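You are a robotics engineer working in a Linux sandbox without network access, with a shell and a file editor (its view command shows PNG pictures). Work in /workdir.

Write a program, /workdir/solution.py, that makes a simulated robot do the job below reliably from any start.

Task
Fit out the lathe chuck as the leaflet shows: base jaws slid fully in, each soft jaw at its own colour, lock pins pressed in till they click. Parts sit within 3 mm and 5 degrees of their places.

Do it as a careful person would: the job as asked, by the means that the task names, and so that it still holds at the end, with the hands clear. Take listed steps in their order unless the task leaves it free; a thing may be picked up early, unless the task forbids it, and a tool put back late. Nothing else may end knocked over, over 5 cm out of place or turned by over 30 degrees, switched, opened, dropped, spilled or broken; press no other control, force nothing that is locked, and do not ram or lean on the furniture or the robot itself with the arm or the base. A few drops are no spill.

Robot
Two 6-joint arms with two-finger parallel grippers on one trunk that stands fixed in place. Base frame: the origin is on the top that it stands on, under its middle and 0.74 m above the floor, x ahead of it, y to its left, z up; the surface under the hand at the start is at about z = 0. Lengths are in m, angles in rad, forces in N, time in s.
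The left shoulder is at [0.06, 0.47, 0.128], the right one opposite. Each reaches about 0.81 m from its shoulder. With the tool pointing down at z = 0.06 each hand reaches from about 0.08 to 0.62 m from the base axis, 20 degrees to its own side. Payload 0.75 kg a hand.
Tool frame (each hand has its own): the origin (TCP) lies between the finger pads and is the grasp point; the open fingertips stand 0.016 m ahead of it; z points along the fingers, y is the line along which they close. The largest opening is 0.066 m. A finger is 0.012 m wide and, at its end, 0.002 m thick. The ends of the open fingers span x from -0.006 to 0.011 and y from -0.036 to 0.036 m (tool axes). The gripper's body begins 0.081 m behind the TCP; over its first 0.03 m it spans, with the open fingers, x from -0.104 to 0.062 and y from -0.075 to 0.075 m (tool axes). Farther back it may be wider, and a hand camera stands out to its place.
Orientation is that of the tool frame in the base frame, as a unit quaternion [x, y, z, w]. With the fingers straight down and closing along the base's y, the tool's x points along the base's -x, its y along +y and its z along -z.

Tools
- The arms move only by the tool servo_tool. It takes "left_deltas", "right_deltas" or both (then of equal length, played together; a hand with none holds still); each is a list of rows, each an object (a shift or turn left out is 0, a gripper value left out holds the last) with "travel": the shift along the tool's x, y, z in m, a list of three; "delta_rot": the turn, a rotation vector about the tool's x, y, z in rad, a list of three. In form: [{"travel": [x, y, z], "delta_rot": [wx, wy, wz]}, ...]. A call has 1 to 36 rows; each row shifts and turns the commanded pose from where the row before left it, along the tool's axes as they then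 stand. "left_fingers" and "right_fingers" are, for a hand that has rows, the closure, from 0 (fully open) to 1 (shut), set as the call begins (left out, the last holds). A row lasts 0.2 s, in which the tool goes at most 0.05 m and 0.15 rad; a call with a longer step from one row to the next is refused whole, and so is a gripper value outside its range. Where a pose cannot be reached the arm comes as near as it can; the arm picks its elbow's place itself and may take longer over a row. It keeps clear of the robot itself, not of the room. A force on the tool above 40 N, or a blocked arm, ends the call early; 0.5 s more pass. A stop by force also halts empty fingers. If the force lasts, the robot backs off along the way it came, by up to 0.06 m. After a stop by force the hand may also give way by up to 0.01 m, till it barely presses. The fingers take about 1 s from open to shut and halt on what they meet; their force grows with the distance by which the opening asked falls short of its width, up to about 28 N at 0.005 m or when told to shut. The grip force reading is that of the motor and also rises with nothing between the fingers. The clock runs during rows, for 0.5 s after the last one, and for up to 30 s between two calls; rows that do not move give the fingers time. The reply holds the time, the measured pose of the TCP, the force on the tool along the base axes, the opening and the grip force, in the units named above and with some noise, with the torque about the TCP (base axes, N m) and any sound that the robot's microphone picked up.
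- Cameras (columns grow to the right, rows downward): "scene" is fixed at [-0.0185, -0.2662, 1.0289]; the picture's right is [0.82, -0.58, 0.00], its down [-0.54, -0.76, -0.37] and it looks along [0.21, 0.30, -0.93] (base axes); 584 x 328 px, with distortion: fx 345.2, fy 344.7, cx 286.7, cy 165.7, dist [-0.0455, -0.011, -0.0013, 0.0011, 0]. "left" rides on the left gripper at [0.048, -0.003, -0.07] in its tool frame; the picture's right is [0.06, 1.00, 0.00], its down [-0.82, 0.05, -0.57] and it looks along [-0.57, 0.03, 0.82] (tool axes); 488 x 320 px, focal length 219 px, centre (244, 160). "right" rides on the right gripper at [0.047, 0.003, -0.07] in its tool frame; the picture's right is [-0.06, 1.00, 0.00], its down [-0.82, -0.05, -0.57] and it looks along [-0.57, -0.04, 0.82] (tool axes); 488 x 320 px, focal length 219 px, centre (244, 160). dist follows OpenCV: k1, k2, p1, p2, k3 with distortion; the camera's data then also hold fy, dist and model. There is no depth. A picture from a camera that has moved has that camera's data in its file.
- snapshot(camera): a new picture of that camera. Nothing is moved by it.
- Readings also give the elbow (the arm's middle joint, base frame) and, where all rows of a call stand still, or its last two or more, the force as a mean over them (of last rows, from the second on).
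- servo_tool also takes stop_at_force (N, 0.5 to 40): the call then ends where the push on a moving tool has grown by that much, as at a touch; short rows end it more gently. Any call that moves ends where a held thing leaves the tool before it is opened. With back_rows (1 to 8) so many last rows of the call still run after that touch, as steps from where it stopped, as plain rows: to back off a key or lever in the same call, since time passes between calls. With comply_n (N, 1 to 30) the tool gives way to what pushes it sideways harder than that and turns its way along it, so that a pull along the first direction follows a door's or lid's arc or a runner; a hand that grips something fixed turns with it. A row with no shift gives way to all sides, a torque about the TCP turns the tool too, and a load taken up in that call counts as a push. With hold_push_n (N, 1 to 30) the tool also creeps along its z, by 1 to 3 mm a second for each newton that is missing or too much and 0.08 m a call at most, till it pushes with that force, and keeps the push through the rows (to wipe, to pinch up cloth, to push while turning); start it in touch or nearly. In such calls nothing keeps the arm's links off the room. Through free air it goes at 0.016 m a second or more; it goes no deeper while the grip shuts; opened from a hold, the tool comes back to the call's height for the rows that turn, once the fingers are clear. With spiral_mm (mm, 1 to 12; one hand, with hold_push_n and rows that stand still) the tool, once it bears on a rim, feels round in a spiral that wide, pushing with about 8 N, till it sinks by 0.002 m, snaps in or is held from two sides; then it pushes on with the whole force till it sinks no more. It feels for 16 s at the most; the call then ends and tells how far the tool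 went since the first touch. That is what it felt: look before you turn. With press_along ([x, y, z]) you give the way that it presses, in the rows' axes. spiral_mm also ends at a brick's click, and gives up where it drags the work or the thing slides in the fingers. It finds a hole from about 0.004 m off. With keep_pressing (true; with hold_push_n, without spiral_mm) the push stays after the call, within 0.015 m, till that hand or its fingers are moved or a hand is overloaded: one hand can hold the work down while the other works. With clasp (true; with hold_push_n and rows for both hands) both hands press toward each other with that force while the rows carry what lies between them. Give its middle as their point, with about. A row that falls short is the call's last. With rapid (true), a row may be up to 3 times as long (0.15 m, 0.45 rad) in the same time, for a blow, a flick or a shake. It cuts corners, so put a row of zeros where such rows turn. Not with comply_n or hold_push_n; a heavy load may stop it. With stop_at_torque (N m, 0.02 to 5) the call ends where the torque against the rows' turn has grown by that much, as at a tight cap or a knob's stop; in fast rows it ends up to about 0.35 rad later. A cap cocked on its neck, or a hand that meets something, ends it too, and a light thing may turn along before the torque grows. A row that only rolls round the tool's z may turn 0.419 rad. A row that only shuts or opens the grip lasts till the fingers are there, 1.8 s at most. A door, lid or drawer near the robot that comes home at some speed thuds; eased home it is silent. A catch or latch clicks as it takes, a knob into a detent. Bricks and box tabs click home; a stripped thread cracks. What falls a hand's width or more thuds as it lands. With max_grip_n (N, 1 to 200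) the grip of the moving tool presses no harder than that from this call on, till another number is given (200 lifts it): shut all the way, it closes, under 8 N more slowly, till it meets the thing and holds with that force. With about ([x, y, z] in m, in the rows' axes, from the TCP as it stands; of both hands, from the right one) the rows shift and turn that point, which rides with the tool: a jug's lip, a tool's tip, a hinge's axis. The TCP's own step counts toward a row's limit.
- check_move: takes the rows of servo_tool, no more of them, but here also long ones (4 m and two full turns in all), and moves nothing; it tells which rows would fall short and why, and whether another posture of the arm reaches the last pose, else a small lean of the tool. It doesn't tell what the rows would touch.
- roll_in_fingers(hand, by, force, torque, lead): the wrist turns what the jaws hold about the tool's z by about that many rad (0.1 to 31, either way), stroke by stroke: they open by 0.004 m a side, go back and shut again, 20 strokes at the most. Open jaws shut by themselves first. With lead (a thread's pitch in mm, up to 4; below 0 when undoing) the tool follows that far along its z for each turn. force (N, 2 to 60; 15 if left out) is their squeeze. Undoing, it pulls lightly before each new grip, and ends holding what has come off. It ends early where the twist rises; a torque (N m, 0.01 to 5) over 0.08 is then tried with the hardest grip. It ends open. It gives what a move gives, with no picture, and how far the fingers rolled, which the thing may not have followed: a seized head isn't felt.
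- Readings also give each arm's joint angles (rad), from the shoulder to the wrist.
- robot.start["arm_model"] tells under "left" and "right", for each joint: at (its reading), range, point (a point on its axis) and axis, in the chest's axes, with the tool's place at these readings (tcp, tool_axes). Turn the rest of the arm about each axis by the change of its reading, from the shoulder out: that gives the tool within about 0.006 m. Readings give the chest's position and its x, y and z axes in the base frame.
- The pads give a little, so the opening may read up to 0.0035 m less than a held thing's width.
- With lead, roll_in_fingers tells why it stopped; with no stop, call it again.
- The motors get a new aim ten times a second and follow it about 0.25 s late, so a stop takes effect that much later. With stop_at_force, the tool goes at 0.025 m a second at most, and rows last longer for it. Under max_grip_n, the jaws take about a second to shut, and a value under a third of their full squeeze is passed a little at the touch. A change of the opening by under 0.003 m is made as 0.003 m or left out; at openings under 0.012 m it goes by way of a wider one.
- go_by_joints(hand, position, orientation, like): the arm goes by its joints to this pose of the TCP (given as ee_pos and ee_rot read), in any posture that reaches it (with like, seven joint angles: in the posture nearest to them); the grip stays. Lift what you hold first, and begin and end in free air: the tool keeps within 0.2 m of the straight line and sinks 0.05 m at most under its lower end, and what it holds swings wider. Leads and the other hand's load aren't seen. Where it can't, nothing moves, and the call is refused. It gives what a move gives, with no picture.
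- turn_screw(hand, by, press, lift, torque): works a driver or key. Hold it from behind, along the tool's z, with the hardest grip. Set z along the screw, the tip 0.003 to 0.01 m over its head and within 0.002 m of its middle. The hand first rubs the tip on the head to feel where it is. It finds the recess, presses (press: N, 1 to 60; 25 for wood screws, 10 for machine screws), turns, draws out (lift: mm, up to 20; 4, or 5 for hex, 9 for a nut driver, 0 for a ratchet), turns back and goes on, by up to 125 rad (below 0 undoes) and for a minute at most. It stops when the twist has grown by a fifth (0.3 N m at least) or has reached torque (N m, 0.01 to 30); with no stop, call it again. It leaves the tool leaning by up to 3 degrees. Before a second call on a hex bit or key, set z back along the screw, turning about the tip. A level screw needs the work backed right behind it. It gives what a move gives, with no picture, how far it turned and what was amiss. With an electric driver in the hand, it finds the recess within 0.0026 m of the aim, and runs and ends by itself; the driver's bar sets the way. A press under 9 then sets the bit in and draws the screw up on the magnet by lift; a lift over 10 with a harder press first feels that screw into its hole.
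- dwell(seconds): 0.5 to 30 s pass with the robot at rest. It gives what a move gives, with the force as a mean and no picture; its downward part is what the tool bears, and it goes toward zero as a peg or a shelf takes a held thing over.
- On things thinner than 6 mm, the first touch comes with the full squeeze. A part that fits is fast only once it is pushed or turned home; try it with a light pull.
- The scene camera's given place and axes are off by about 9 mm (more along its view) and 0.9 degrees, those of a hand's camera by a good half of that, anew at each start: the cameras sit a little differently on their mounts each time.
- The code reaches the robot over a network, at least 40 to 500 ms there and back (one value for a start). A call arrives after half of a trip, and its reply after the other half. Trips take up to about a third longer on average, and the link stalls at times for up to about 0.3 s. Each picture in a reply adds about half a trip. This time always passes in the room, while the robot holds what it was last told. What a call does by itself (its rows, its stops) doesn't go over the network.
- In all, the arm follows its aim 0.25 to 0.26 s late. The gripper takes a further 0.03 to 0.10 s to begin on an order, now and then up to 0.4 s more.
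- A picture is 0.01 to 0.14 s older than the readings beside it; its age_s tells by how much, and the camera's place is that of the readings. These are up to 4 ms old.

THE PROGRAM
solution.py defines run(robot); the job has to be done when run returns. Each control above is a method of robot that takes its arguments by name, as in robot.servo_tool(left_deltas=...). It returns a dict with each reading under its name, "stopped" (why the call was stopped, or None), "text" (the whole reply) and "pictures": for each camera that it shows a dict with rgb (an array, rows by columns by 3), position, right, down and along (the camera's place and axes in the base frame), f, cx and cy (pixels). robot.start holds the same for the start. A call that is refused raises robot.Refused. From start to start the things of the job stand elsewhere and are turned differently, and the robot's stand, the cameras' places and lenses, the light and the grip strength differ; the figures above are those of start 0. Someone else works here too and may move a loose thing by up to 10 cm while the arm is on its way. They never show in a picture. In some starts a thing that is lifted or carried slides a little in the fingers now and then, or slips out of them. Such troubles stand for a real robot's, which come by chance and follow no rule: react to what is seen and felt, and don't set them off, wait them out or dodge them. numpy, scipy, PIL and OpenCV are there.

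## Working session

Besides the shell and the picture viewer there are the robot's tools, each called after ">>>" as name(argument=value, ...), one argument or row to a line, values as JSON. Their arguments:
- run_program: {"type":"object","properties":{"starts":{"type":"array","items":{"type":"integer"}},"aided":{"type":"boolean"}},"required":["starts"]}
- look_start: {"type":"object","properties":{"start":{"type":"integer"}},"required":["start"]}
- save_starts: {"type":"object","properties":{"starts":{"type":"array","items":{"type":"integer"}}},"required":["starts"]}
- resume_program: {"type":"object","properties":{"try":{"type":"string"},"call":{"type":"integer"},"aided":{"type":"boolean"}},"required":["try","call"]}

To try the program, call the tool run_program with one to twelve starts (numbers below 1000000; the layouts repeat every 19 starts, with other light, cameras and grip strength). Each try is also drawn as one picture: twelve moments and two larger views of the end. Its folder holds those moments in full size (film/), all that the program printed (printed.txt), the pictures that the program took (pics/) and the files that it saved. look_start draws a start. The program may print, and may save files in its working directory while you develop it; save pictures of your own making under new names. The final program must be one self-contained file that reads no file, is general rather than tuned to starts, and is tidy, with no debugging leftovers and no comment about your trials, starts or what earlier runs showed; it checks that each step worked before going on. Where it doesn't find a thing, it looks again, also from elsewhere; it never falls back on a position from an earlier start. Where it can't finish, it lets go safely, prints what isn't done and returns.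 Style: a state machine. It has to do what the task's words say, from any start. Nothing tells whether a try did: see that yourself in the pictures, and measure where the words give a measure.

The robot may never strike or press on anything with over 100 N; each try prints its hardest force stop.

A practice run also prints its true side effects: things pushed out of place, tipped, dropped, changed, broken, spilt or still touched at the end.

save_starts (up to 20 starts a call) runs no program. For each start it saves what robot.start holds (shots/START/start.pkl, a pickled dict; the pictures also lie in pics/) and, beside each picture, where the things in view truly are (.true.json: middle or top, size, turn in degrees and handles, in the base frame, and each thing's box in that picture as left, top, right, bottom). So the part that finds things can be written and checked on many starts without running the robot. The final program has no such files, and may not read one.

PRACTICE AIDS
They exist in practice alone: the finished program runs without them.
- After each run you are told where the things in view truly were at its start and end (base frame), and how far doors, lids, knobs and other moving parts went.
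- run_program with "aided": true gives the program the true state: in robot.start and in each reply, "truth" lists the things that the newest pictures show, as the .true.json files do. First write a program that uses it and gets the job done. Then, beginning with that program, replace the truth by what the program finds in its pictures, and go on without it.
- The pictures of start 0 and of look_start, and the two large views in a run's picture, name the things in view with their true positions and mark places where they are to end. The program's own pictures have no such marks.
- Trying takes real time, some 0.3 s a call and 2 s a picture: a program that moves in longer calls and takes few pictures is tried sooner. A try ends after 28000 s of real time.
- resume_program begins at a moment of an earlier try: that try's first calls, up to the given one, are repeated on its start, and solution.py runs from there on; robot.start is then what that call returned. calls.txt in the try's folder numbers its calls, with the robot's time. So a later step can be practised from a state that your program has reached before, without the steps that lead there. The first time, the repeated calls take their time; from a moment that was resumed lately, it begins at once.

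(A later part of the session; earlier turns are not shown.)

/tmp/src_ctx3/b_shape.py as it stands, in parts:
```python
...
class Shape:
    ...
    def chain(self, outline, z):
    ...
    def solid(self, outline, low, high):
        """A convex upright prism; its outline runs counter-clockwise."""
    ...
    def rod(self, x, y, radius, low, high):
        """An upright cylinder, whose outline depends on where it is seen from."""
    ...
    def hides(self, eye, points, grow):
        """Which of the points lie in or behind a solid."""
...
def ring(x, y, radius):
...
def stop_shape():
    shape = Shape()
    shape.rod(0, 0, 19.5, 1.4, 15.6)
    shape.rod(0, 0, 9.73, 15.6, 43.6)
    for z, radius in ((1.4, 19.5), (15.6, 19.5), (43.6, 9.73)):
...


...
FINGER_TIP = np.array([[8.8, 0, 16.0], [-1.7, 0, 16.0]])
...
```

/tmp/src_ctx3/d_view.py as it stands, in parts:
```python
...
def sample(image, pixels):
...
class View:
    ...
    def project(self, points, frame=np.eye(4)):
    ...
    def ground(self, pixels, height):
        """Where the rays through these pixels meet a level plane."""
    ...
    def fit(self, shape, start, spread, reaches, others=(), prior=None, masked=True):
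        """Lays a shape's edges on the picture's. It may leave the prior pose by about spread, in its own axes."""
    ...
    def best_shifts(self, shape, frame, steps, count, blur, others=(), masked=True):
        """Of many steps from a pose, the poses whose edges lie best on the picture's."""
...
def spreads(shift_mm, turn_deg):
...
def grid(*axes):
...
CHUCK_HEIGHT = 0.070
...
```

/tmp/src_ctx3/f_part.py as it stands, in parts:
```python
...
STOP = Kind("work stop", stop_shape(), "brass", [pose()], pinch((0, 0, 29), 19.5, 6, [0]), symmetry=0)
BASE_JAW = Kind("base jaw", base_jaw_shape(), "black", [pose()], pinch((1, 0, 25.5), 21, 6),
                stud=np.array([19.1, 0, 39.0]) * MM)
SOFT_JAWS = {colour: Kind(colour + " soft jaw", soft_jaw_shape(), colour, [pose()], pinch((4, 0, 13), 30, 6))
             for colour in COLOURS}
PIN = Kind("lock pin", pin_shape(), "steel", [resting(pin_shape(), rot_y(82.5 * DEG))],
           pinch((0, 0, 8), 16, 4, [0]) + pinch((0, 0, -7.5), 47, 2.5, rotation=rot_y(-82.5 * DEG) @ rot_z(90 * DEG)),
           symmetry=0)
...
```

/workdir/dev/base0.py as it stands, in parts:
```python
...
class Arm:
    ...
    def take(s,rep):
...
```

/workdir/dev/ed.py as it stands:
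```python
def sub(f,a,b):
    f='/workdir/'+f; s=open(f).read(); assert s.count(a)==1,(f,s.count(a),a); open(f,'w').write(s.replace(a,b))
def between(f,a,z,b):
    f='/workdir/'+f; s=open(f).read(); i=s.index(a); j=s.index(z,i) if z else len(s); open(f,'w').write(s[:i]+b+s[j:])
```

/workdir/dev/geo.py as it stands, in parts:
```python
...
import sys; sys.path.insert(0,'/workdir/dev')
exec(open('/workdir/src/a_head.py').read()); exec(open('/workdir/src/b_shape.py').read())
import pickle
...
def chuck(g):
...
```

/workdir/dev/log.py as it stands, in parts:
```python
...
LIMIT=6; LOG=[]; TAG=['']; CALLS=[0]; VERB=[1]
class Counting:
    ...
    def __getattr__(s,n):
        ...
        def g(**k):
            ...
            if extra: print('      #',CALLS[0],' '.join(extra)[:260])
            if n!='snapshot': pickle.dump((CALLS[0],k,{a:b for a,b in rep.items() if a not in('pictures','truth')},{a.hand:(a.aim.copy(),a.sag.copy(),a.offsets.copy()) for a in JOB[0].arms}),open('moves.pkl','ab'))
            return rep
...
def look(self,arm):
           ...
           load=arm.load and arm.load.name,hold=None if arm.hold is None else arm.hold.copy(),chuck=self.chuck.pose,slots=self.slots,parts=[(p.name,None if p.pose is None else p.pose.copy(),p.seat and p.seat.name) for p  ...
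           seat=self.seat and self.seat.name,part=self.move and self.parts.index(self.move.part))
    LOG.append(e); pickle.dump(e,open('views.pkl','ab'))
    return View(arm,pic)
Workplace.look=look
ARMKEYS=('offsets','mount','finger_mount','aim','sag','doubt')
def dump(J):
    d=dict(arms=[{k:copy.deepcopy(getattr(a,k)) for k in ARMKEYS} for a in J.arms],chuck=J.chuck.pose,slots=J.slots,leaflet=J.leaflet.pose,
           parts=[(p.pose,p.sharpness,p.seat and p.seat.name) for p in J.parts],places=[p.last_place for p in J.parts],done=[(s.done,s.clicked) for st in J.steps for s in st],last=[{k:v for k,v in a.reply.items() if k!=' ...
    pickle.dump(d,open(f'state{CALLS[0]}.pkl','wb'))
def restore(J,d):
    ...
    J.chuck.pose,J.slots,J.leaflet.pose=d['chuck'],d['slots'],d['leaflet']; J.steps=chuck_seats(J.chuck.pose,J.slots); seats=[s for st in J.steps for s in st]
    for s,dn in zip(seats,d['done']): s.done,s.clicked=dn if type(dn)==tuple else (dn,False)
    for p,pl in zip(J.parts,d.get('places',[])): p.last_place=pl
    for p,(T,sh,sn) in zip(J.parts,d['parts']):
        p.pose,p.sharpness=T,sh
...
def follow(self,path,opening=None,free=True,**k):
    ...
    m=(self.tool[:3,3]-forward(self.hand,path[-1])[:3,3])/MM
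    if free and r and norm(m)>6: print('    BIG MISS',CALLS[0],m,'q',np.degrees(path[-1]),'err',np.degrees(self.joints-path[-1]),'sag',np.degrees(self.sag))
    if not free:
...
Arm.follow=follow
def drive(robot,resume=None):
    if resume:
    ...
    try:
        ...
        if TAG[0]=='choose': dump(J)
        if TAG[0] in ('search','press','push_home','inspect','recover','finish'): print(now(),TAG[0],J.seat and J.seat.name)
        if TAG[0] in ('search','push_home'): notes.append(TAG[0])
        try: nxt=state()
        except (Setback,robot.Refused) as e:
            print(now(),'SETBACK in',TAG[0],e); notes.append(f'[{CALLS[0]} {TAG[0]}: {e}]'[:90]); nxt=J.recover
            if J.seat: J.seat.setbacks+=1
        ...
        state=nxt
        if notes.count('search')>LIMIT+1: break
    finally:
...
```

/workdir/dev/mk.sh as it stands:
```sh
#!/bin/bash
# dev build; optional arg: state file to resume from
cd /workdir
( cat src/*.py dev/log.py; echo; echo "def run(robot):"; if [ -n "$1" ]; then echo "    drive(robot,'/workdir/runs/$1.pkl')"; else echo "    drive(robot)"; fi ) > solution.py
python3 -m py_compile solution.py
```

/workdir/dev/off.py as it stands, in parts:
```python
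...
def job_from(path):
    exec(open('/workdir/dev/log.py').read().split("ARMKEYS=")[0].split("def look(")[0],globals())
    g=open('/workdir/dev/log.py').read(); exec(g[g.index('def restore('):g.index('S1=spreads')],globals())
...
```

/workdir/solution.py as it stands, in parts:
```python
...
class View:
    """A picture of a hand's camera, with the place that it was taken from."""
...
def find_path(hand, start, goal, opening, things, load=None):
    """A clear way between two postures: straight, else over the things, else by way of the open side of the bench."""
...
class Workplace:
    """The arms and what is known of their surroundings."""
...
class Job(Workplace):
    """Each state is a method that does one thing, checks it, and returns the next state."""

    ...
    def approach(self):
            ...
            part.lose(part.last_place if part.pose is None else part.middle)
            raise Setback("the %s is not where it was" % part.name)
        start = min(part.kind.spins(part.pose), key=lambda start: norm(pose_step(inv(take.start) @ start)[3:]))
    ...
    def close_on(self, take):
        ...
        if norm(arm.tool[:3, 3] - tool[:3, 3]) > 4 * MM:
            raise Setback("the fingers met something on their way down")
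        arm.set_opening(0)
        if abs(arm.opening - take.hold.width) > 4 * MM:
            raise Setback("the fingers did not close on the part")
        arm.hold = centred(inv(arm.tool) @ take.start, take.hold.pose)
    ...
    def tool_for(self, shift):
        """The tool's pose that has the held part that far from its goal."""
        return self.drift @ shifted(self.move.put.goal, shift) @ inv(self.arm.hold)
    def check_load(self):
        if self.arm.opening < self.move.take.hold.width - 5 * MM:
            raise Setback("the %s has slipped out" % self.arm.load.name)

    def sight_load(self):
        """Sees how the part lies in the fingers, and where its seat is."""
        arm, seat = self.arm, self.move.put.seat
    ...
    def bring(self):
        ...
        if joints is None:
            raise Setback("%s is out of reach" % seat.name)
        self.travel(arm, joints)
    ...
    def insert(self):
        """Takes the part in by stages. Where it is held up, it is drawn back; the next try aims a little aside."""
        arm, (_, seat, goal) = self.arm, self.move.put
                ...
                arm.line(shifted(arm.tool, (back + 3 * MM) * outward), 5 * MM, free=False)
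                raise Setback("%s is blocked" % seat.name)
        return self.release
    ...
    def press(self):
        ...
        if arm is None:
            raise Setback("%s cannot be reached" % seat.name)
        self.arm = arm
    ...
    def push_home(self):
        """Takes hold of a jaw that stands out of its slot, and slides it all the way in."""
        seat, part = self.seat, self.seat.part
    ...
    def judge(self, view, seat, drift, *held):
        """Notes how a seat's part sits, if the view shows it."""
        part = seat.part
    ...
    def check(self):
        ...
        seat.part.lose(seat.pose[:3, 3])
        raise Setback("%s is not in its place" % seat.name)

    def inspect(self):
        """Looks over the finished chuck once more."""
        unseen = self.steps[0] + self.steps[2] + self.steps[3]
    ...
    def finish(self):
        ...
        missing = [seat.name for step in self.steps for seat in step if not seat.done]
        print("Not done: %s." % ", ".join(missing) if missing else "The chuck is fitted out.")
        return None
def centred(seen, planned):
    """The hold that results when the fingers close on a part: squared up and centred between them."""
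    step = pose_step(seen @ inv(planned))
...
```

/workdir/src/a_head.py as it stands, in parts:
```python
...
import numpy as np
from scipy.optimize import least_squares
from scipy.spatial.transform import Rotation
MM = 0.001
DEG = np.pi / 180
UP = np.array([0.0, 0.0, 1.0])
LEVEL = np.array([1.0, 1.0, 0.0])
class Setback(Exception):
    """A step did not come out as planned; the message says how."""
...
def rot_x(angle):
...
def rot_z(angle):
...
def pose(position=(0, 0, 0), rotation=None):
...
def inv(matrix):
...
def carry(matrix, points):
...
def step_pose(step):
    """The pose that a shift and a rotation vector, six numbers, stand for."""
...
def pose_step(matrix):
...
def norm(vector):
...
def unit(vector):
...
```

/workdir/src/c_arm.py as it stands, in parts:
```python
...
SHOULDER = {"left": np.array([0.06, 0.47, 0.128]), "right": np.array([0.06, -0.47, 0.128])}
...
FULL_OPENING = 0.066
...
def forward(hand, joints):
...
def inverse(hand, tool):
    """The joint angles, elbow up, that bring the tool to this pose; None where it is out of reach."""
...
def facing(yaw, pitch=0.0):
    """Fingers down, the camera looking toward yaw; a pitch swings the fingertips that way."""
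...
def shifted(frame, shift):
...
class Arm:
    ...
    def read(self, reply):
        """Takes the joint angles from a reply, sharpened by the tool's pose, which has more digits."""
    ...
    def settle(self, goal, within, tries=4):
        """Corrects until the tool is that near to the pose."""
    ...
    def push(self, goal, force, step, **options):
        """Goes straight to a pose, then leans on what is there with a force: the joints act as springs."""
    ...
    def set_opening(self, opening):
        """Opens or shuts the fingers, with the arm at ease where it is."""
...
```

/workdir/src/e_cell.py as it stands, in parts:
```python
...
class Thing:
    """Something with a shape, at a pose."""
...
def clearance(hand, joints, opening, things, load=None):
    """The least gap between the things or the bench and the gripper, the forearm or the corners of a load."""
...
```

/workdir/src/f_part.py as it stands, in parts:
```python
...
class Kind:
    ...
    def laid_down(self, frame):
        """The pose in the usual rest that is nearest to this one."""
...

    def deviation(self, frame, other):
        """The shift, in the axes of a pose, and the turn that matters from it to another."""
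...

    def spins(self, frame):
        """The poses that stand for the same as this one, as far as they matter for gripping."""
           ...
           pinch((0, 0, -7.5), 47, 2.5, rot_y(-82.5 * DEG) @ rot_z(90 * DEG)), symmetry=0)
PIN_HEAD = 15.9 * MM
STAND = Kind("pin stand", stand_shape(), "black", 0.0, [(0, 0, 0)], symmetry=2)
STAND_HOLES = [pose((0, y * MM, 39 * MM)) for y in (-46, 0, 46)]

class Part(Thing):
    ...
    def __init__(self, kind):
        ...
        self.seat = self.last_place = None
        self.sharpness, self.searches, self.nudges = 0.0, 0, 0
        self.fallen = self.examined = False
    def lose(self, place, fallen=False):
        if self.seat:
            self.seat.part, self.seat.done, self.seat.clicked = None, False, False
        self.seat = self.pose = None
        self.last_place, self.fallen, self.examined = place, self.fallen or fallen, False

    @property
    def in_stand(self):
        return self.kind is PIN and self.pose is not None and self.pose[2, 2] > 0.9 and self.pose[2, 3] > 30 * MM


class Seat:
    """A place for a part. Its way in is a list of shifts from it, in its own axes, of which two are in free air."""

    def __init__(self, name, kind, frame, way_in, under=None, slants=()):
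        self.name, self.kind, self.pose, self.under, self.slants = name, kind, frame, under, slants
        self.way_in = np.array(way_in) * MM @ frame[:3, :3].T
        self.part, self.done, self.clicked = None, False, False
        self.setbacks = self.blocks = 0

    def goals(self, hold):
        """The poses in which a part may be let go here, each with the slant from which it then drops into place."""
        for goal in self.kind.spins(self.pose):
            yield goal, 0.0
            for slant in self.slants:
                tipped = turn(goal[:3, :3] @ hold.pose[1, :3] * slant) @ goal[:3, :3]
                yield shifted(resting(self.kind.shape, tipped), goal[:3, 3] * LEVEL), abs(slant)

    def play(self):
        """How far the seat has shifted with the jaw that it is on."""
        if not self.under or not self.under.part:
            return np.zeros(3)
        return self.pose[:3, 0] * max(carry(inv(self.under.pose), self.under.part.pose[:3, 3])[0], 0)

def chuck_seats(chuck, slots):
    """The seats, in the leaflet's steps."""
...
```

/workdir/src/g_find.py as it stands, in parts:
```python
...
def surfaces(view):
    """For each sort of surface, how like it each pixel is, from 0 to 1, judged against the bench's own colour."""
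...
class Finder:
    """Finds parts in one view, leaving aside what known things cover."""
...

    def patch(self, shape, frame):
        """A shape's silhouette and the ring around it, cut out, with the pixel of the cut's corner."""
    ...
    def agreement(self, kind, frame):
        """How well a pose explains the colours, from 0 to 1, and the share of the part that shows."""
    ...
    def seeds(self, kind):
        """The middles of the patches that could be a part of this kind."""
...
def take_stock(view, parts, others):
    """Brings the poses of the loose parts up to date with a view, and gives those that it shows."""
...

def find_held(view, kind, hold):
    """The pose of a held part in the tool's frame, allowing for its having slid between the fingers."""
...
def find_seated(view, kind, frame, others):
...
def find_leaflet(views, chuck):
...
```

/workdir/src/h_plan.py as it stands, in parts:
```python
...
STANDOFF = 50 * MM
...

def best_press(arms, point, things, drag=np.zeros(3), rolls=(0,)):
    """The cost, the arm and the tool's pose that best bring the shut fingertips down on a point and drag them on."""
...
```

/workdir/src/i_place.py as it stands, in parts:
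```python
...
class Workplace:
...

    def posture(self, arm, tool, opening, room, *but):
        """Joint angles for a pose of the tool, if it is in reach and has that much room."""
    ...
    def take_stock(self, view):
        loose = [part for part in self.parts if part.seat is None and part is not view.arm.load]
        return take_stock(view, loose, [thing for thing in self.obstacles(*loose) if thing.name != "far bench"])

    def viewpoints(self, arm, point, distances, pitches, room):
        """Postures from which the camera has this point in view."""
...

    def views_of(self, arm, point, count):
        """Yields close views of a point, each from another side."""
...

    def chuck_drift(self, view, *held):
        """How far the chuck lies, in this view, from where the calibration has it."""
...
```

```bash
cd /workdir && python3 - <<'E'
exec(open('/workdir/dev/ed.py').read())
sub('src/b_shape.py','''    shape.rod(0, 0, 19.5, 1.4, 15.6)
''','''    shape.solid(ring(0, 0, 18.1), 0, 1.4)
    shape.rod(0, 0, 19.5, 1.4, 15.6)
''')
between('src/h_plan.py','def best_press(',None,'''def best_touch(arms, point, stations, rolls=(0,)):
    """The arm and the tool's pose that best bring the shut fingertips to a point, or None.

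    Each station is a shift from there, with the opening, the room that is needed and the things to keep clear of.
    """
    best = np.inf, None
    for roll, pitch, yaw, arm in itertools.product(rolls, (0, 10, -10, 20, -20, 30, -30, 40), range(0, 360, 30), arms):
        rotation = facing(yaw * DEG, pitch * DEG) @ rot_x(roll * DEG)
        tip = (FINGER_TIP.mean(0) + [np.clip(0.3 * pitch, -4, 4), 0, 0]) * MM
        tool = pose(point - rotation @ tip, rotation)
        cost = tilt_cost(tool)
        for shift, opening, room, things in stations:
            if cost < best[0]:
                cost = max(cost, strain(arm.hand, [(shifted(tool, shift), opening, room)], things))
        if cost < best[0] and np.ptp([inverse(arm.hand, shifted(tool, shift)) for shift, *_ in stations], axis=0).max() < 0.8:
            best = min(best, (cost + 0.2 * norm(inverse(arm.hand, tool) - arm.joints), (arm, tool)), key=lambda way: way[0])
    return best[1]


def best_press(arms, point, things):
    return best_touch(arms, point, [(z * MM * UP, opening, room * MM, things)
                                    for z, opening, room in ((-3, 0, 2), (20, 0, 3), (55, FULL_OPENING, 8))])


def sweeps(part, things):
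    """Level strokes of a fingertip, each a start and a shift, that push a part toward more room; the best first."""
    def gaps(points):
        return np.min([thing.gaps(points) for thing in things], axis=0)

    points, found = carry(part.pose, part.shape.points[::3]), []
    middle = part.middle * LEVEL + UP * max(part.middle[2] - 4 * MM, 5 * MM)
    for yaw, aside in grid(np.arange(0, 360, 15) * DEG, np.arange(-30, 31, 2) * MM):
        ahead, left, _ = rot_z(yaw).T
        line = middle + aside * left + np.arange(-55, 56)[:, None] * MM * ahead
        inside = np.flatnonzero(part.gaps(line) < 0)
        if len(inside) >= 7:
            start = line[np.argmax(part.gaps(line) < 8 * MM)]
            stroke = line[inside[0]] - start + 25 * MM * ahead
            leeway = gaps(np.linspace(start, start + stroke, 8)).min()
            gain = gaps(points + 25 * MM * ahead).min() - gaps(points).min()
            if leeway > 4 * MM and gain > 3 * MM:
                found.append((gain + 2 * min(leeway, 8 * MM) + 0.5 * MM * min(len(inside), 16), start, stroke))
    return [sweep[1:] for sweep in sorted(found, key=lambda sweep: -sweep[0])]


def best_nudge(arms, part, things):
    """The arm, the tool's pose and the stroke that get a part away from what it lies against."""
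    for start, stroke in sweeps(part, things)[2 * part.nudges::2][:30]:
        stations = [(0 * UP, 0, 1.5 * MM, things + [part]), (stroke, 0, 1.5 * MM, things),
                    (20 * MM * UP, 0, 1.5 * MM, things + [part]), (70 * MM * UP, FULL_OPENING, 6 * MM, things + [part])]
        found = best_touch(arms, start, stations, (0, 20, -20))
        if found:
            return *found, stroke
    raise Setback("the %s lies where the fingers cannot get at it" % part.name)
''')
sub('dev/log.py',"(a.aim.copy(),a.sag.copy(),a.offsets.copy())","(a.aim.copy(),a.offsets.copy())")
sub('dev/log.py',"'aim','sag','doubt')","'aim','doubt')")
sub('dev/log.py',"norm(m)>6: print('    BIG MISS',CALLS[0],m,'q',np.degrees(path[-1]),'err',np.degrees(self.joints-path[-1]),'sag',np.degrees(self.sag))","norm(m)>9: print('    BIG MISS',CALLS[0],m,'q',np.degrees(path[-1]),'err',np.degrees(self.joints-path[-1]))")
sub('dev/log.py',"places=[p.last_place for p in J.parts],","places=[p.last_place for p in J.parts],fallen=[p.fallen for p in J.parts],")
sub('dev/log.py',"    for p,(T,sh,sn) in zip","    for p,f in zip(J.parts,d.get('fallen',[])): p.fallen=f\n    for p,(T,sh,sn) in zip")
E
cat > /tmp/d.py <<'E'
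exec(open('/workdir/dev/off.py').read())
for k in [STOP,BASE_JAW,SOFT_JAWS['red'],PIN]:
    t=time.time(); c=righting_costs(k); print(k.name,np.isfinite(c).sum(),len(c),np.percentile(c[np.isfinite(c)],[0,25,50,75,100]),time.time()-t)
for st in ('017_start8/state330','017_start15/state309'):
    J=job_from(st)
    for p in J.parts:
        if p.kind is PIN and not p.seat and p.pose is not None:
            seat=[s for s in J.steps[3] if not s.done][0]; th=J.obstacles(p)
            t=time.time(); m=direct_move(J.arms,p,seat,th); r=relay_move(J.arms,p,seat,th); print(st,p.pose[:3,3],m.cost,r.cost,r.take and (r.take.cost,r.take.hold.width),time.time()-t)
            print(' gap',min(o.gaps(carry(p.pose,p.shape.points)).min() for o in th)/MM)
            t=time.time(); S=sweeps(p,th); print(len(S),time.time()-t); a,T,s=best_nudge(J.arms,p,th); print(a.hand,T[2,:3],s/MM,carry(inv(p.pose),carry(T,[.0035,0,.016]))/MM,time.time()-t)
E
python3 /tmp/d.py
```

```text
work stop 86 96 [10.   12.94 24.27 29.29 33.16] 0.6729419231414795
base jaw 326 326 [10.   20.01 27.92 33.68 44.37] 0.1484696865081787
red soft jaw 170 188 [10.   13.91 26.2  27.92 45.63] 0.06994867324829102
lock pin 52 144 [10.   10.34 10.76 12.07 13.91] 0.02287912368774414
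017_start8/state330 [ 0.3 -0.3  0. ] inf inf None 0.2696037292480469
 gap 2.8385920773620135
15 0.477985143661499
right [ 0.   0.3 -0.9] [-31.2 -18.    0. ] [ 6.1 10.1 23.4] 1.5000932216644287
017_start15/state309 [ 0.5 -0.4  0. ] inf inf None 0.4056525230407715
 gap 2.89498514313441
35 0.7118556499481201
right [-0.3 -0.3 -0.9] [ 28.6 -16.5   0. ] [ -2.1  14.6 -27. ] 1.9477605819702148
```

```bash
cd /workdir && python3 - <<'E'
exec(open('/workdir/dev/ed.py').read())
sub('src/i_place.py','''        loose = [part for part in self.parts if part.seat is None and part is not view.arm.load]
        return take_stock(view, loose, [thing for thing in self.obstacles(*loose) if thing.name != "far bench"])
''','''        loose = [part for part in self.parts
                 if part.seat is None and part is not view.arm.load and not (part.fallen and part.examined)]
        return take_stock(view, loose, self.scenery(*loose))
''')
sub('src/i_place.py','''    def posture(self''','''    def scenery(self, *but):
        return [thing for thing in self.obstacles(*but) if thing.name != "far bench"]

    def posture(self''')
between('src/i_place.py','    def views_of(','    def chuck_drift','''    def views_of(self, arm, point, count, distances=(0.15, 0.18)):
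        """Yields close views of a point, each from another side."""
        screens = [thing for thing in self.scenery() if thing.gaps(point[None])[0] > 0]
        choices, visited = [], []
        for joints in self.viewpoints(arm, point, distances, [0, 20], 25 * MM):
            eye = (forward(arm.hand, joints) @ arm.mount)[:3, 3]
            hidden = any(thing.shape.hides(carry(inv(thing.pose), eye), carry(inv(thing.pose), [point]), 0)[0]
                         for thing in screens)
            choices.append((joints, unit(eye - point), hidden))
        while choices and len(visited) < count:
            merit = [min([norm(sight - other) for other in visited] + [0.8]) - 0.06 * norm(joints - arm.joints) - hidden
                     for joints, sight, hidden in choices]
            joints, sight, _ = choices.pop(int(np.argmax(merit)))
            visited.append(sight)
            self.use(arm)
            self.travel(arm, joints, FULL_OPENING)
            yield self.look(arm)

    def nearest_arm(self, point):
        return min(self.arms, key=lambda arm: norm(SHOULDER[arm.hand] - point))

''')
sub('src/g_find.py','''def find_held(''','''def fit_views(views, shape, frame, others):
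    """The pose that best agrees with several views, each of which may be off a little, and how well it does."""
    owns = [frame] * len(views)
    for reach in (5, 4, 3, 2, 1.5):
        owns = [view.fit(shape, own, spreads(1.0, 1.0), (reach,), others, frame) for view, own in zip(views, owns)]
        frame = frame @ step_pose(np.mean([pose_step(inv(frame) @ own) for own in owns], axis=0))
    supports, counts = np.array([view.support(shape, own, others) for view, own in zip(views, owns)]).T
    return frame, supports @ counts / max(counts.sum(), 0.5 * len(shape.points))


class Hull:
    """A block of space around a place, with how strongly the views speak for a part's being in each cell."""
    CELL = 2.5 * MM

    def __init__(self, finders, kind, place, reach, others):
        self.corner = place * LEVEL - [reach + 35 * MM, reach + 35 * MM, 2 * self.CELL]
        cells = np.moveaxis(np.indices(np.int32(np.array([reach + 35 * MM] * 2 + [75 * MM]) * 2 / self.CELL)), 0, -1)
        self.points = self.corner + cells * self.CELL
        evidence = [(finder.view, finder.evidence(kind)) for finder in finders]
        layers = []
        for points in self.points:
            votes = np.array([sample(image, view.project(points)) for view, image in evidence])
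            flat = points.reshape(-1, 3)
            inside = np.min([flat[:, 2]] + [thing.gaps(flat) for thing in others], axis=0) < -2 * MM
            layers.append(np.where(inside.reshape(votes[0].shape), -1, 0.7 * votes.mean(0) + 0.3 * votes.min(0)))
        self.merit = np.float32(layers)

    def merits(self, probes, places, turns):
        cells = np.int32((probes @ turns.transpose(0, 2, 1) + (places - self.corner)[:, None]) / self.CELL + 0.5)
        return self.merit[tuple(np.moveaxis(np.clip(cells, 0, np.array(self.merit.shape) - 1), -1, 0))].mean(1)

    def poses(self, kind, count):
        """The poses, all unlike each other, in which a part best fills the likely cells."""
        chance, size = np.random.default_rng(0), 2000
        corners = np.vstack(kind.shape.corners)
        probes = chance.uniform(corners.min(0), corners.max(0), (1500, 3))
        probes = probes[kind.shape.gaps(probes) < 0][:120]
        centre = probes.mean(0)
        likely = np.argsort(-uniform_filter(self.merit, 5).ravel())[:1500]
        places = self.points.reshape(-1, 3)[chance.choice(likely, size)]
        turns = Rotation.from_quat(chance.normal(size=(size, 4))).as_matrix()
        merits = self.merits(probes - centre, places, turns)
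        for scale in np.geomspace(1, 0.08, 60):
            moved = places + chance.normal(size=(size, 3)) * 6 * MM * scale
            swung = Rotation.from_rotvec(chance.normal(size=(size, 3)) * 20 * DEG * scale).as_matrix() @ turns
            tried = self.merits(probes - centre, moved, swung)
            better = tried > merits
            places[better], turns[better], merits[better] = moved[better], swung[better], tried[better]
        found = []
        for index in np.argsort(-merits)[:size // 2]:
            frame = pose(places[index] - turns[index] @ centre, turns[index])
            if len(found) < count and not any(kind.alike(frame, other, 8 * MM, 20 * DEG) for other in found):
                found.append(frame)
        return found, lambda frame: self.merits(probes, frame[None, :3, 3], frame[None, :3, :3])[0]


def locate(views, kind, place, reach, others, expected):
    """The pose of a part that may lie any way up within reach of a place; None if it is not there."""
    finders = [Finder(view, others) for view in views]
    starts, filling = Hull(finders, kind, place, reach, others).poses(kind, 16)
    best = 0.5, None
    for start in starts + expected:
        frame, support = fit_views(views, kind.shape, start, others)
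        merit = 0.7 * support + 0.4 * filling(frame)
        best = max(best, (merit, frame), key=lambda pair: pair[0])
    return best[1]


def find_again(view, part, others):
    """The pose of a fallen part, brought up to date with a view; None if it no longer lies there."""
    span = np.arange(-8, 8.1, 1.0) * MM
    steps = grid(span, span, [0], [0], [0], [0]).reshape(-1, 2, 3) @ part.pose[:3, :3]
    fits = [view.fit(part.shape, start, spreads(0.6, 0.6), (3, 2, 1.5), others)
            for start in view.best_shifts(part.shape, part.pose, steps.reshape(-1, 6), 3, 1.5, others)]
    support, frame = max(((view.support(part.shape, fit, others)[0], fit) for fit in fits), key=lambda pair: pair[0])
    return frame if support > 0.35 else None


def find_held(''')
sub('src/g_find.py','''    def patch(self, shape''','''    def evidence(self, kind):
        """How much each pixel speaks for (1) or against (-1) its showing a part of this kind."""
        like = 2 * self.surfaces[kind.surface] - 1
        covered = np.maximum(like, -0.5) if kind.surface not in ("black", "steel") else 0 * like
        image = np.float32(np.where(self.view.fingers, 0, np.where(self.free, like, covered)))
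        return cv2.copyMakeBorder(image[1:-1, 1:-1], 1, 1, 1, 1, cv2.BORDER_CONSTANT, value=0)

    def patch(self, shape''')
sub('src/a_head.py','from scipy.optimize','from scipy.ndimage import uniform_filter\nfrom scipy.optimize')
between('src/f_part.py','    def deviation(','    def spins(','''    def alike(self, frame, other, shift, angle):
        """Whether two poses differ, in what matters, by less than this."""
        step = inv(frame) @ other
        cosine = step[2, 2] if self.round else (np.trace(step[:3, :3]) - 1) / 2
        return norm(step[:3, 3]) < shift and cosine > np.cos(angle)

''')
sub('src/f_part.py','''        self.seat = self.pose = None
        self.last_place, self.fallen, self.examined = place, self.fallen or fallen, False
''','''        self.seat = self.pose = None
        self.last_place, self.fallen, self.examined = place, self.fallen or fallen, False

    def lay(self, frame):
        """Notes the pose in which a close look has found it."""
        height = carry(frame, self.corners)[:, 2].min()
        self.pose = shifted(frame, -height * UP) if height < 6 * MM else frame
        usual = self.kind.laid_down(frame)
        self.fallen, self.examined = not self.kind.alike(usual, self.pose, 6 * MM, 7 * DEG), True
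        if not self.fallen:
            self.pose, self.sharpness = usual, 3.0
''')
E
cat > src/j_job.py <<'E'


# ---------------------------------------------------------------- the job, as a state machine

PATIENCE = 14
HOME = 1.4 * MM
FEELERS = np.array([(0, 0), (0, 0), (1.8, 0), (-1.8, 0), (0, 1.5), (0, -1.5), (3.5, 0), (-3.5, 0), (0, 3), (0, -3)]) * MM


class Job(Workplace):
    """Each state is a method that does one thing, checks it, and returns the next state."""

    def __init__(self, robot):
        super().__init__(robot)
        self.steps = []
        self.arm, self.seat, self.part, self.move = self.arms[0], None, None, None
        self.drift = np.eye(4)
        self.inspected = False

    @property
    def seats(self):
        return [seat for step in self.steps for seat in step]

    # ---- finding things

    def get_bearings(self):
        left, right = self.arms
        self.find_own_fingers(right)
        self.park(right)
        self.find_own_fingers(left)
        self.first_sight(left)
        sightings = []
        for arm in self.arms:
            self.use(arm)
            self.sight_chuck(arm, sightings)
        self.steps = chuck_seats(self.chuck.pose, self.slots)
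        return self.survey

    def survey(self):
        views = []
        x, y, _ = BENCH.T
        for arm in self.arms[::-1]:
            for view in self.survey_views(arm, 1.0 * ((y * arm.side > -0.01) & (np.abs(y) < 0.46) & (x > -0.01) & (x < 0.46))):
                self.take_stock(view)
                views.append(view)
        leaflet = find_leaflet(views, self.chuck.pose)
        if leaflet is not None:
            self.leaflet.pose = leaflet
        return self.choose

    def search(self):
        """Looks for a part where it last was, then around there, and then all over the bench and on the chuck."""
        part = self.part
        part.searches += 1
        near = part.last_place is not None and part.searches < 3
        tried = [part.last_place] if near and part.fallen else []
        if tried and self.examine(part, part.last_place, 60 * MM):
            return self.choose
        weights = np.exp(-0.5 * np.sum((BENCH - part.last_place)[:, :2] ** 2, axis=1) / 0.09 ** 2) if near else np.ones(len(BENCH))
        first = self.nearest_arm(part.last_place) if near else self.arms[part.kind not in (STOP, BASE_JAW)]
        for arm in sorted(self.arms, key=lambda arm: arm is not first):
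            for view in self.survey_views(arm, weights, 0.28 if part.searches % 2 else 0.22, 1.5):
                self.take_stock(view)
                if part.pose is not None and not part.fallen:
                    return self.choose
                leads = [part.middle] if part.pose is not None else []
                if part.fallen or part.searches > 1:
                    leads += [view.ground(pixel, 15 * MM) for pixel in Finder(view, self.scenery()).seeds(part.kind)]
                part.pose = None
                for lead in leads:
                    if len(tried) < 6 and all(norm((lead - place) * LEVEL) > 30 * MM for place in tried):
                        tried.append(lead)
                        if self.examine(part, lead, 40 * MM):
                            return self.choose
        if part.kind is not STAND and (part.fallen or part.searches > 1):
            self.examine(part, self.chuck.pose[:3, 3], 90 * MM)
        return self.choose

    def examine(self, part, place, reach):
        """Views a place from several sides for a part that may lie there any way up, and tells whether it does."""
        on_chuck = norm((place - self.chuck.pose[:3, 3]) * LEVEL) < 85 * MM
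        aim = place * LEVEL + (15 * MM + on_chuck * CHUCK_HEIGHT) * UP
        self.arm, others = self.nearest_arm(aim), self.scenery()
        vacant = [seat for seat in self.seats if seat.kind is part.kind and not seat.part and (not seat.under or seat.under.part)
                  and norm((seat.pose[:3, 3] - aim) * LEVEL) < reach + 30 * MM]
        views = list(self.views_of(self.arm, aim, 3, (0.17 + reach / 2, 0.2 + reach / 2)))
        frame = locate(views, part.kind, aim, reach, others, [seat.pose for seat in vacant]) if views else None
        if frame is None:
            return False
        aim = Thing(part.name, part.shape, frame).middle
        views += self.views_of(self.arm, aim, 3)
        frame = locate(views, part.kind, aim, 15 * MM, others, [frame])
        if frame is None:
            return False
        part.lay(frame)
        for seat in vacant:
            if seat.takes_in(frame):
                part.seat, seat.part, part.fallen = seat, part, False
        return True

    def look_again(self):
        """Brings the pose of the part in hand's reach up to date, as the arm's camera sees it from where it is."""
        part, view = self.part, self.look(self.arm)
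        place, part.sharpness = part.middle, 0.0
        if part.fallen:
            part.pose = find_again(view, part, self.scenery(part))
        elif part not in self.take_stock(view):
            part.pose = None
        if part.pose is None:
            part.lose(place, fallen=part.misses > 0)
            part.misses += 1
            raise Setback("the %s is not where it was" % part.name)

    # ---- deciding

    def choose(self):
        step = next((step for step in self.steps if not all(seat.done for seat in step)), None)
        if step is None:
            return self.finish if self.inspected else self.inspect
        seats = [seat for seat in step if not seat.done and seat.setbacks < PATIENCE]
        if not seats:
            return self.finish
        self.inspected, self.move, self.seat = False, None, seats[0]
        kinds = [seat.kind for seat in seats]
        for self.part in sorted(self.parts, key=lambda part: part.searches):
            if self.part.pose is not None:
                self.part.searches = 0
            elif self.part.searches < (5 if self.part.kind in kinds else 1):
                return self.search
        for self.seat in seats:
            if self.seat.part:
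                self.part = self.seat.part
                return self.check if not self.seat.checked else self.press if self.seat.kind is PIN else self.push_home
        loose = [part for part in self.parts if part.kind in kinds and not part.seat and part.pose is not None]
        for parts in ([part for part in loose if part.fallen], loose):
            plans = [(seat, self.best_move(seat, parts)) for seat in seats]
            plans = [(seat, move) for seat, move in plans if move]
            if plans:
                self.seat, self.move = max(plans, key=lambda plan: plan[1].cost)
                self.arm, self.part = self.move.take.arm, self.move.part
                return self.approach
        if not loose:
            return self.finish
        self.part = min(loose, key=lambda part: part.nudges)
        self.seat = next(seat for seat in seats if seat.kind is self.part.kind)
        return self.nudge if self.part.examined else self.look_closely

    def best_move(self, seat, parts):
        """How best to get one of the parts to a seat, or nearer to it; None if none of them can be taken."""
        parts = [part for part in parts if part.kind is seat.kind]
        moves = [direct_move(self.arms, part, seat, self.obstacles(part)) for part in parts if not part.fallen]
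        if min([move.cost for move in moves] + [np.inf]) > AWKWARD:
            moves += [relay_move(self.arms, part, seat, self.obstacles(part)) for part in parts]
        return min((move for move in moves if move.cost < np.inf), key=lambda move: move.cost, default=None)

    # ---- freeing a part that cannot be taken

    def look_closely(self):
        self.arm, self.part.sharpness = self.nearest_arm(self.part.middle), 0.0
        for view in self.views_of(self.arm, self.part.middle, 2):
            self.take_stock(view)
        self.part.examined = True
        return self.choose

    def nudge(self):
        part = self.part
        part.nudges += 1
        self.seat.setbacks += 1
        self.arm, tool, stroke = best_nudge(self.arms, part, self.obstacles(part))
        arm, place = self.arm, part.middle
        self.use(arm)
        self.travel(arm, inverse(arm.hand, shifted(tool, 70 * MM * UP)), FULL_OPENING)
        if Finder(self.look(arm), self.scenery(part)).agreement(part.kind, part.pose)[1] > 0.8:
            self.look_again()
        if norm(part.middle - place) > 12 * MM:
            return self.choose
        tool = shifted(tool, (part.middle - place) * LEVEL)
        arm.set_opening(0)
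        arm.line(shifted(tool, 20 * MM * UP), 8 * MM, stop_at_force=15)
        arm.settle(shifted(tool, 20 * MM * UP), 1.0 * MM)
        if arm.line(tool, 4 * MM, stop_at_force=12):
            arm.line(shifted(tool, stroke), 3 * MM, free=False, stop_at_force=15)
        arm.line(shifted(arm.tool, 70 * MM * UP - 3 * MM * unit(stroke)), 8 * MM)
        part.lose(part.middle + 15 * MM * unit(stroke), fallen=True)
        return self.choose

    # ---- taking a part

    def approach(self):
        _, part, take, _ = self.move
        self.stand_off(take)
        self.look_again()
        start = min(part.kind.spins(part.pose), key=lambda start: norm(pose_step(inv(take.start) @ start)[3:]))
        self.move = self.move._replace(take=best_take(self.arm, part.kind, take.hold, start, self.obstacles(part)))
        if self.move.take.cost == np.inf or norm(pose_step(inv(take.start) @ start) / spreads(15, 15)) > 1:
            self.arm.failed_grips.append(take.start @ inv(take.hold.pose))
            return self.choose
        return self.grasp

    def stand_off(self, take):
        self.use(take.arm)
        self.travel(take.arm, inverse(take.arm.hand, backed(take.start @ inv(take.hold.pose), STANDOFF)), FULL_OPENING)

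    def close_on(self, take):
        arm, tool = take.arm, take.start @ inv(take.hold.pose)
        arm.failed_grips.append(tool)
        arm.line(backed(tool, 0.6 * STANDOFF), opening=take.opening)
        arm.settle(backed(tool, 0.6 * STANDOFF), 1.2 * MM)
        if arm.line(tool, 5 * MM, stop_at_force=20):
            arm.settle(tool, 0.9 * MM)
        if norm(arm.tool[:3, 3] - tool[:3, 3]) > 4 * MM:
            raise Setback("the fingers met something on their way down")
        arm.set_opening(0)
        if abs(arm.opening - take.hold.width) > 4 * MM:
            raise Setback("the fingers did not close on the part")
        arm.hold = centred(inv(arm.tool) @ take.start, take.hold.pose)
        arm.failed_grips.pop()

    def grasp(self):
        _, part, take, _ = self.move
        part.misses += 1
        self.close_on(take)
        self.arm.load, part.pose, part.misses = part, None, 0
        self.arm.line(shifted(self.arm.tool, LIFT * UP), 9 * MM)
        return self.bring

    # ---- placing it

    def tool_for(self, shift):
        """The tool's pose that has the held part that far from its goal."""
        return self.drift @ shifted(self.move.put.goal, shift) @ inv(self.arm.hold)

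    @property
    def holding(self):
        return self.arm.load is not None and self.arm.opening > self.move.take.hold.width - 5 * MM

    def check_load(self):
        if not self.holding:
            raise Setback("the %s has slipped out" % self.part.name)

    def sight_load(self):
        """Sees how the part lies in the fingers, and where its seat is."""
        arm, seat = self.arm, self.move.put.seat
        self.check_load()
        view = self.look(arm)
        arm.hold = find_held(view, self.part.kind, arm.hold)
        if seat is self.seat:
            held = Thing(self.part.name, self.part.shape, view.tool @ arm.hold)
            self.drift = self.chuck_drift(view, held)
            if seat.under:
                self.judge(view, seat.under, self.drift, held)

    def bring(self):
        arm, seat = self.arm, self.move.put.seat
        self.drift = np.eye(4)
        joints = inverse(arm.hand, self.tool_for(seat.way_in[0]))
        if joints is None:
            raise Setback("%s is out of reach" % seat.name)
        self.travel(arm, joints)
        self.sight_load()
        if seat is not self.seat:
            return self.set_down
        arm.line(self.tool_for(seat.way_in[1] + seat.play()), 8 * MM)
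        self.sight_load()
        return self.insert

    def insert(self):
        """Takes the part in by stages. Where it is held up, it is drawn back; the next try aims a little aside."""
        arm, (_, seat, goal) = self.arm, self.move.put
        outward = seat.pose[:3, 0] if seat.kind is BASE_JAW else UP
        first, second = FEELERS[seat.blocks % len(FEELERS)]
        aside = seat.play() + second * goal[:3, 1] + first * (UP / 2 if seat.kind is BASE_JAW else goal[:3, 0])
        before = self.tool_for(seat.way_in[1] + aside)
        arm.settle(before, 0.6 * MM)
        if norm((arm.tool - before)[:3, 3]) > 4 * MM:
            raise Setback("the arm does not get to %s" % seat.name)
        for index, shift in enumerate(seat.way_in[2:], 3):
            last = index == len(seat.way_in)
            target = self.tool_for(shift + (seat.play() if last else aside))
            if seat.kind is PIN:
                forces, leeway = [0], 7 if last else 3
            else:
                forces, leeway = ([4 if seat.kind is BASE_JAW else 2, 6], 1.5) if last else ([0, 3], 3)
            for force in forces:
                arm.push(target, -force * outward, 3 * MM, stop_at_force=20)
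                self.check_load()
                short = (arm.tool - target)[:3, 3] @ outward
                if short < leeway * MM:
                    break
            if short > max(leeway, 3) * MM:
                seat.blocks += 1
                arm.line(shifted(arm.tool, ((before - arm.tool)[:3, 3] @ outward + 3 * MM) * outward), 5 * MM, free=False)
                raise Setback("%s is blocked" % seat.name)
        return self.release

    def let_go(self):
        arm = self.arm
        arm.set_opening(min(arm.opening + RELEASE + 2 * MM, FULL_OPENING))
        arm.load = None
        arm.line(backed(arm.tool, 0.55 * STANDOFF), 6 * MM)
        arm.line(backed(arm.tool, 0.45 * STANDOFF), opening=FULL_OPENING)

    def release(self):
        self.part.pose = inv(self.drift) @ self.arm.tool @ self.arm.hold
        self.seat.fill(self.part)
        self.let_go()
        return self.check

    def set_down(self):
        """Lowers the part until the bench bears it, and lets go."""
        arm, part, (_, spot, goal) = self.arm, self.part, self.move.put
        arm.line(self.tool_for(spot.way_in[1]), 8 * MM)
        arm.settle(self.tool_for(spot.way_in[1]), 1.5 * MM)
        arm.push(self.tool_for(-1.5 * MM * UP), -2 * UP, 3 * MM, stop_at_force=15)
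        self.check_load()
        usual = part.kind.alike(part.kind.laid_down(goal), goal, 3 * MM, 5 * DEG)
        part.pose, part.sharpness, part.examined, part.fallen = spot.pose, 0.0, False, False
        self.let_go()
        if not usual or part not in self.take_stock(self.look(arm)):
            part.lose(spot.pose[:3, 3], fallen=True)
        return self.choose

    def press(self):
        seat = self.seat
        found = best_press(self.arms, seat.pose[:3, 3] + seat.play() + PIN_HEAD * UP, self.obstacles(seat.part))
        if found is None:
            raise Setback("%s cannot be reached" % seat.name)
        self.arm, tool = arm, _ = found
        self.use(arm)
        self.travel(arm, inverse(arm.hand, shifted(tool, 55 * MM * UP)), 0)
        above = shifted(tool, (seat.part.pose[2, 3] - seat.pose[2, 3] + 6 * MM) * UP)
        arm.line(above, 8 * MM)
        arm.settle(above, 0.7 * MM)
        clicks, seat.checked = arm.clicks, False
        for force in (2, 7, 12, 20, 28):
            arm.push(tool, -force * (UP + 0.1 * seat.pose[:3, 0]), 3 * MM)
            proud = arm.tool[2, 3] - tool[2, 3]
            seat.clicked = seat.clicked or arm.clicks > clicks
            if proud < -3 * MM or (arm.clicks > clicks and force > 7):
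                break
        arm.line(shifted(tool, 25 * MM * UP), 6 * MM)
        arm.line(shifted(tool, 55 * MM * UP), opening=FULL_OPENING)
        seat.clicked = seat.clicked or abs(proud) < 2 * MM
        return self.check

    def push_home(self):
        """Takes hold of a jaw that stands out of its slot, and slides it all the way in."""
        seat, part = self.seat, self.part
        found = takes(self.arms, part, part.kind.holds, self.obstacles(part))
        if not found:
            raise Setback("%s cannot be reached" % seat.name)
        self.arm, seat.checked = found[0].arm, False
        self.stand_off(found[0])
        self.close_on(found[0])
        self.arm.push(seat.pose @ inv(self.arm.hold), -(4 + seat.setbacks) * seat.pose[:3, 0], 3 * MM, stop_at_force=25)
        self.let_go()
        return self.check

    # ---- checking

    def judge(self, view, seat, drift, *held):
        """Notes how a seat's part sits, if the view shows it."""
        part = seat.part
        others = [Thing(thing.name, thing.shape, drift @ thing.pose) for thing in [self.chuck] + self.parts
                  if thing is self.chuck or thing.seat and thing is not part] + list(held)
        start = shifted(seat.pose, seat.play()) if seat.kind is PIN else seat.pose
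        frame, sure = find_seated(view, seat.kind, drift @ start, others)
        if sure < 0.45:
            return False
        part.pose, seat.checked = inv(drift) @ frame, True
        x, _, z = carry(inv(seat.pose), part.pose[:3, 3])
        seat.done = seat.clicked and z < 3.5 * MM if seat.kind is PIN else seat.kind is STOP or x < HOME
        if seat.kind in SOFT_JAWS.values():
            seat.under.part.pose = shifted(seat.under.pose, max(x, 0) * seat.pose[:3, 0])
        return True

    def check(self):
        seat, was = self.seat, self.seat.part.pose
        for view in itertools.chain([self.look(self.arm)], self.views_of(self.arm, seat.part.middle, 3)):
            if self.judge(view, seat, self.chuck_drift(view)):
                if not seat.done and norm(seat.part.pose[:3, 3] - was[:3, 3]) < 5 * MM:
                    seat.setbacks += 1
                return self.choose
        seat.part.lose(seat.pose[:3, 3], fallen=True)
        raise Setback("%s is not in its place" % seat.name)

    def inspect(self):
        """Looks over the finished chuck once more."""
        unseen = self.steps[0] + self.steps[2] + self.steps[3]
        for view in self.views_of(self.arm, self.chuck.pose[:3, 3] + 30 * MM * UP, 4):
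            drift = self.chuck_drift(view)
            unseen = [seat for seat in unseen if not self.judge(view, seat, drift)]
            if not unseen:
                break
        self.inspected = True
        return self.choose

    # ---- setbacks and the end

    def recover(self):
        """Tries again with a part that is still held, or takes it anew; else gets the hand clear and has a fresh look."""
        arm, part = self.arm, self.part
        if self.holding:
            if self.seat.setbacks % 4 and self.seat.setbacks < PATIENCE:
                return self.bring
            put = aside_put(arm, part.kind, self.move.take.hold, self.obstacles())
            if put is None or self.seat.setbacks > PATIENCE + 3:
                return self.bring if self.seat.setbacks < PATIENCE else self.finish
            self.move = self.move._replace(put=put)
            return self.bring
        if arm.load:
            arm.load = None
            part.lose((arm.tool @ arm.hold)[:3, 3], fallen=True)
            arm.line(backed(arm.tool, 0.4 * STANDOFF), 6 * MM)
            arm.line(backed(arm.tool, 0.4 * STANDOFF), opening=FULL_OPENING)
        elif clearance(arm.hand, arm.joints, FULL_OPENING, self.obstacles()) < 5 * MM or arm.tool[2, 3] < 50 * MM:
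            self.let_go()
        if part and part.misses > 1 and not part.seat and part.pose is not None:
            part.lose(part.middle, fallen=True)
        return self.choose if self.steps else self.get_bearings

    def finish(self):
        if self.holding:
            self.arm.line(shifted(self.arm.tool, -self.arm.tool[2, 3] * UP), 4 * MM, free=False, stop_at_force=10)
            self.let_go()
        for arm in self.arms:
            self.park(arm)
        return None

    def report(self):
        missing = [seat.name for seat in self.seats if not seat.done] if self.steps else ["everything"]
        print("Not done: %s." % ", ".join(missing) if missing else "The chuck is fitted out.")


def centred(seen, planned):
    """The hold that results when the fingers close on a part: squared up and centred between them."""
    step = pose_step(seen @ inv(planned))
    return step_pose(step * [1, 0, 1, 0, 1, 0]) @ planned
E
cat > src/k_run.py <<'E'


def run(robot):
    job = Job(robot)
    state, setbacks = job.get_bearings, 0
    for count in itertools.count():
        if state is None or setbacks > MOST_SETBACKS + 5:
            break
        if setbacks > MOST_SETBACKS or count > MOST_STATES:
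            state = job.finish
        try:
            state = state()
        except (Setback, robot.Refused) as setback:
            print("Setback: %s." % setback)
            setbacks += 1
            if job.seat:
                job.seat.setbacks += 1
            state = job.recover
    job.report()
E
python3 - <<'E'
exec(open('/workdir/dev/ed.py').read())
sub('src/j_job.py','PATIENCE = 14\n','PATIENCE = 14\nMOST_SETBACKS = 60\nMOST_STATES = 800\n')
sub('src/f_part.py','self.sharpness, self.searches, self.nudges = 0.0, 0, 0','self.sharpness = 0.0\n        self.searches = self.misses = self.nudges = 0')
sub('src/f_part.py','''        self.part, self.done, self.clicked = None, False, False
        self.setbacks = self.blocks = 0
''','''        self.setbacks = self.blocks = 0
        self.fill(None)

    def fill(self, part):
        self.part = part
        self.checked = self.clicked = self.done = False
        if part:
            part.seat, part.fallen = self, False

    def takes_in(self, frame):
        """Whether a part at this pose is in the seat, or well on its way in."""
        along = {BASE_JAW: (45, 0, 0), PIN: (0, 0, 22), STOP: (0, 0, 0)}.get(self.kind, (10, 0, 0))
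        return any(self.kind.alike(self.pose @ pose(shift), frame, 3.5 * MM, 8 * DEG)
                   for shift in np.linspace(np.zeros(3), along, 16) * MM)
''')
sub('src/f_part.py','''            self.seat.part, self.seat.done, self.seat.clicked = None, False, False
''','''            self.seat.fill(None)
''')
sub('src/j_job.py','''                part.seat, seat.part, part.fallen = seat, part, False
''','''                seat.fill(part)
''')
sub('dev/log.py',"for s,dn in zip(seats,d['done']): s.done,s.clicked=dn if type(dn)==tuple else (dn,False)","for s,dn in zip(seats,d['done']): s.done,s.clicked=dn if type(dn)==tuple else (dn,False); s.checked=s.done")
E
cat src/*.py > /tmp/s.py && python3 -m pyflakes /tmp/s.py 2>/dev/null || python3 -m py_compile /tmp/s.py
```

```text
(no output)
```

```bash
cd /workdir && python3 - <<'E'
exec(open('/workdir/dev/ed.py').read())
sub('src/f_part.py','''    def takes_in(self''','''    def note(self, frame):
        """Takes note of how its part has been seen to sit."""
        self.part.pose, self.checked = frame, True
        x, _, z = carry(inv(self.pose), frame[:3, 3])
        self.done = self.clicked and z < 3.5 * MM if self.kind is PIN else self.kind is STOP or x < HOME
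        if self.kind in SOFT_JAWS.values():
            self.under.part.pose = shifted(self.under.pose, max(x, 0) * self.pose[:3, 0])

    def takes_in(self''')
sub('src/f_part.py','PIN_HEAD = 15.9 * MM\n','PIN_HEAD = 15.9 * MM\nHOME = 1.4 * MM\n')
sub('src/j_job.py','HOME = 1.4 * MM\n','')
between('src/j_job.py','''        if sure < 0.45:''','''    def check(self)''','''        if sure > 0.45:
            seat.note(inv(drift) @ frame)
        return sure > 0.45

''')
sub('src/j_job.py','''                seat.fill(part)
''','''                seat.fill(part)
                seat.note(frame)
''')
sub('dev/log.py',"    return View(arm,pic)","    v=View(arm,pic); v.i=e['i']; return v")
sub('dev/log.py',"def drive(robot,resume=None):",'''_locate=locate
def locate(views,kind,place,reach,others,expected):
    t0=time.process_time(); r=_locate(views,kind,place,reach,others,expected)
    pickle.dump(dict(views=[v.i for v in views],kind=kind.name,place=place,reach=reach,others=[(o.name,o.pose) for o in others],expected=expected,result=r),open('locates.pkl','ab'))
    print('    locate',kind.name,[v.i for v in views],place/MM,reach/MM,'->',None if r is None else (r[:3,3]/MM,'up',r[2,:3]),'cpu %.1f'%(time.process_time()-t0)); return r
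TORTURE=[0,0]; _travel=Workplace.travel; RNG=[None]
def travel(self,arm,joints,opening=None):
    seat=self.seat
    if arm.load and TORTURE[0] and self.move.put.seat is seat and not hasattr(seat,'tortured'):
        seat.tortured=True
        if RNG[0].random()<TORTURE[0]:
            load=carry(arm.hold,np.vstack([arm.load.corners,arm.load.shape.points[::6]])); path=find_path(arm.hand,arm.joints,joints,arm.opening,self.obstacles(arm.load),load)
            if path:
                r=np.array([norm(((forward(arm.hand,q)@arm.hold)[:3,3]-self.chuck.pose[:3,3])[:2]) for q in path]); ok=np.flatnonzero(r<TORTURE[1]) if (r<TORTURE[1]).any() else np.arange(len(path))
                k=max(1,int(RNG[0].choice(ok))-3); arm.follow(path[:k]); print('    TORTURE at r %.0f'%(r[min(k+3,len(r)-1)]/MM))
                rest=path[k:k+4] or path[-1:]
                try: arm.follow(rest,min(arm.opening+0.02,0.066))
                except Setback: pass
                arm.set_opening(0); raise Setback('torture')
    return _travel(self,arm,joints,opening)
Workplace.travel=travel
def drive(robot,resume=None,torture=(0,0),limit=10):
    TORTURE[:]=torture; RNG[0]=np.random.default_rng(int(abs(robot.start['left_ee_pos'][0]*1e5+robot.start['right_ee_pos'][1]*3e5))); LIMIT=limit''')
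sub('dev/log.py',"if TAG[0] in ('search','press','push_home','inspect','recover','finish'): print(now(),TAG[0],J.seat and J.seat.name)","if TAG[0] in ('search','press','push_home','inspect','recover','finish','nudge','look_closely'): print(now(),TAG[0],J.seat and J.seat.name,'|',J.part and J.part.name)")
sub('dev/log.py',"if TAG[0] in ('search','push_home'): notes","if TAG[0] in ('search','push_home','nudge'): notes")
sub('dev/log.py',"notes.append(f'[{CALLS[0]} {TAG[0]}: {e}]'[:90])","notes.append(f'[{CALLS[0]} {TAG[0]}: {e}]'.replace('the ','').replace('arm was stopped: stopped in ','').replace('held thing left tool','DROP')[:70])")
sub('dev/log.py',"part=self.move and self.parts.index(self.move.part))","part=self.part and self.parts.index(self.part))")
sub('dev/log.py',"        if notes.count('search')>LIMIT+1: break","        if notes.count('search')>LIMIT+4 or len(notes)>4*LIMIT: break")
open('/workdir/dev/mk.sh','w').write('''#!/bin/bash
# dev build: mk.sh [state|-] [extra drive args]
cd /workdir
R=None; if [ -n "$1" ] && [ "$1" != - ]; then R="'/workdir/runs/$1.pkl'"; fi
( cat src/*.py dev/log.py; echo; echo "def run(robot):"; echo "    drive(robot,$R,$2)" ) > solution.py
python3 -m py_compile solution.py
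''')
E
dev/mk.sh; nproc; df -h /workdir | tail -1
```

```text
2
/dev/vda        252G  3.1G   79G   4% /
```

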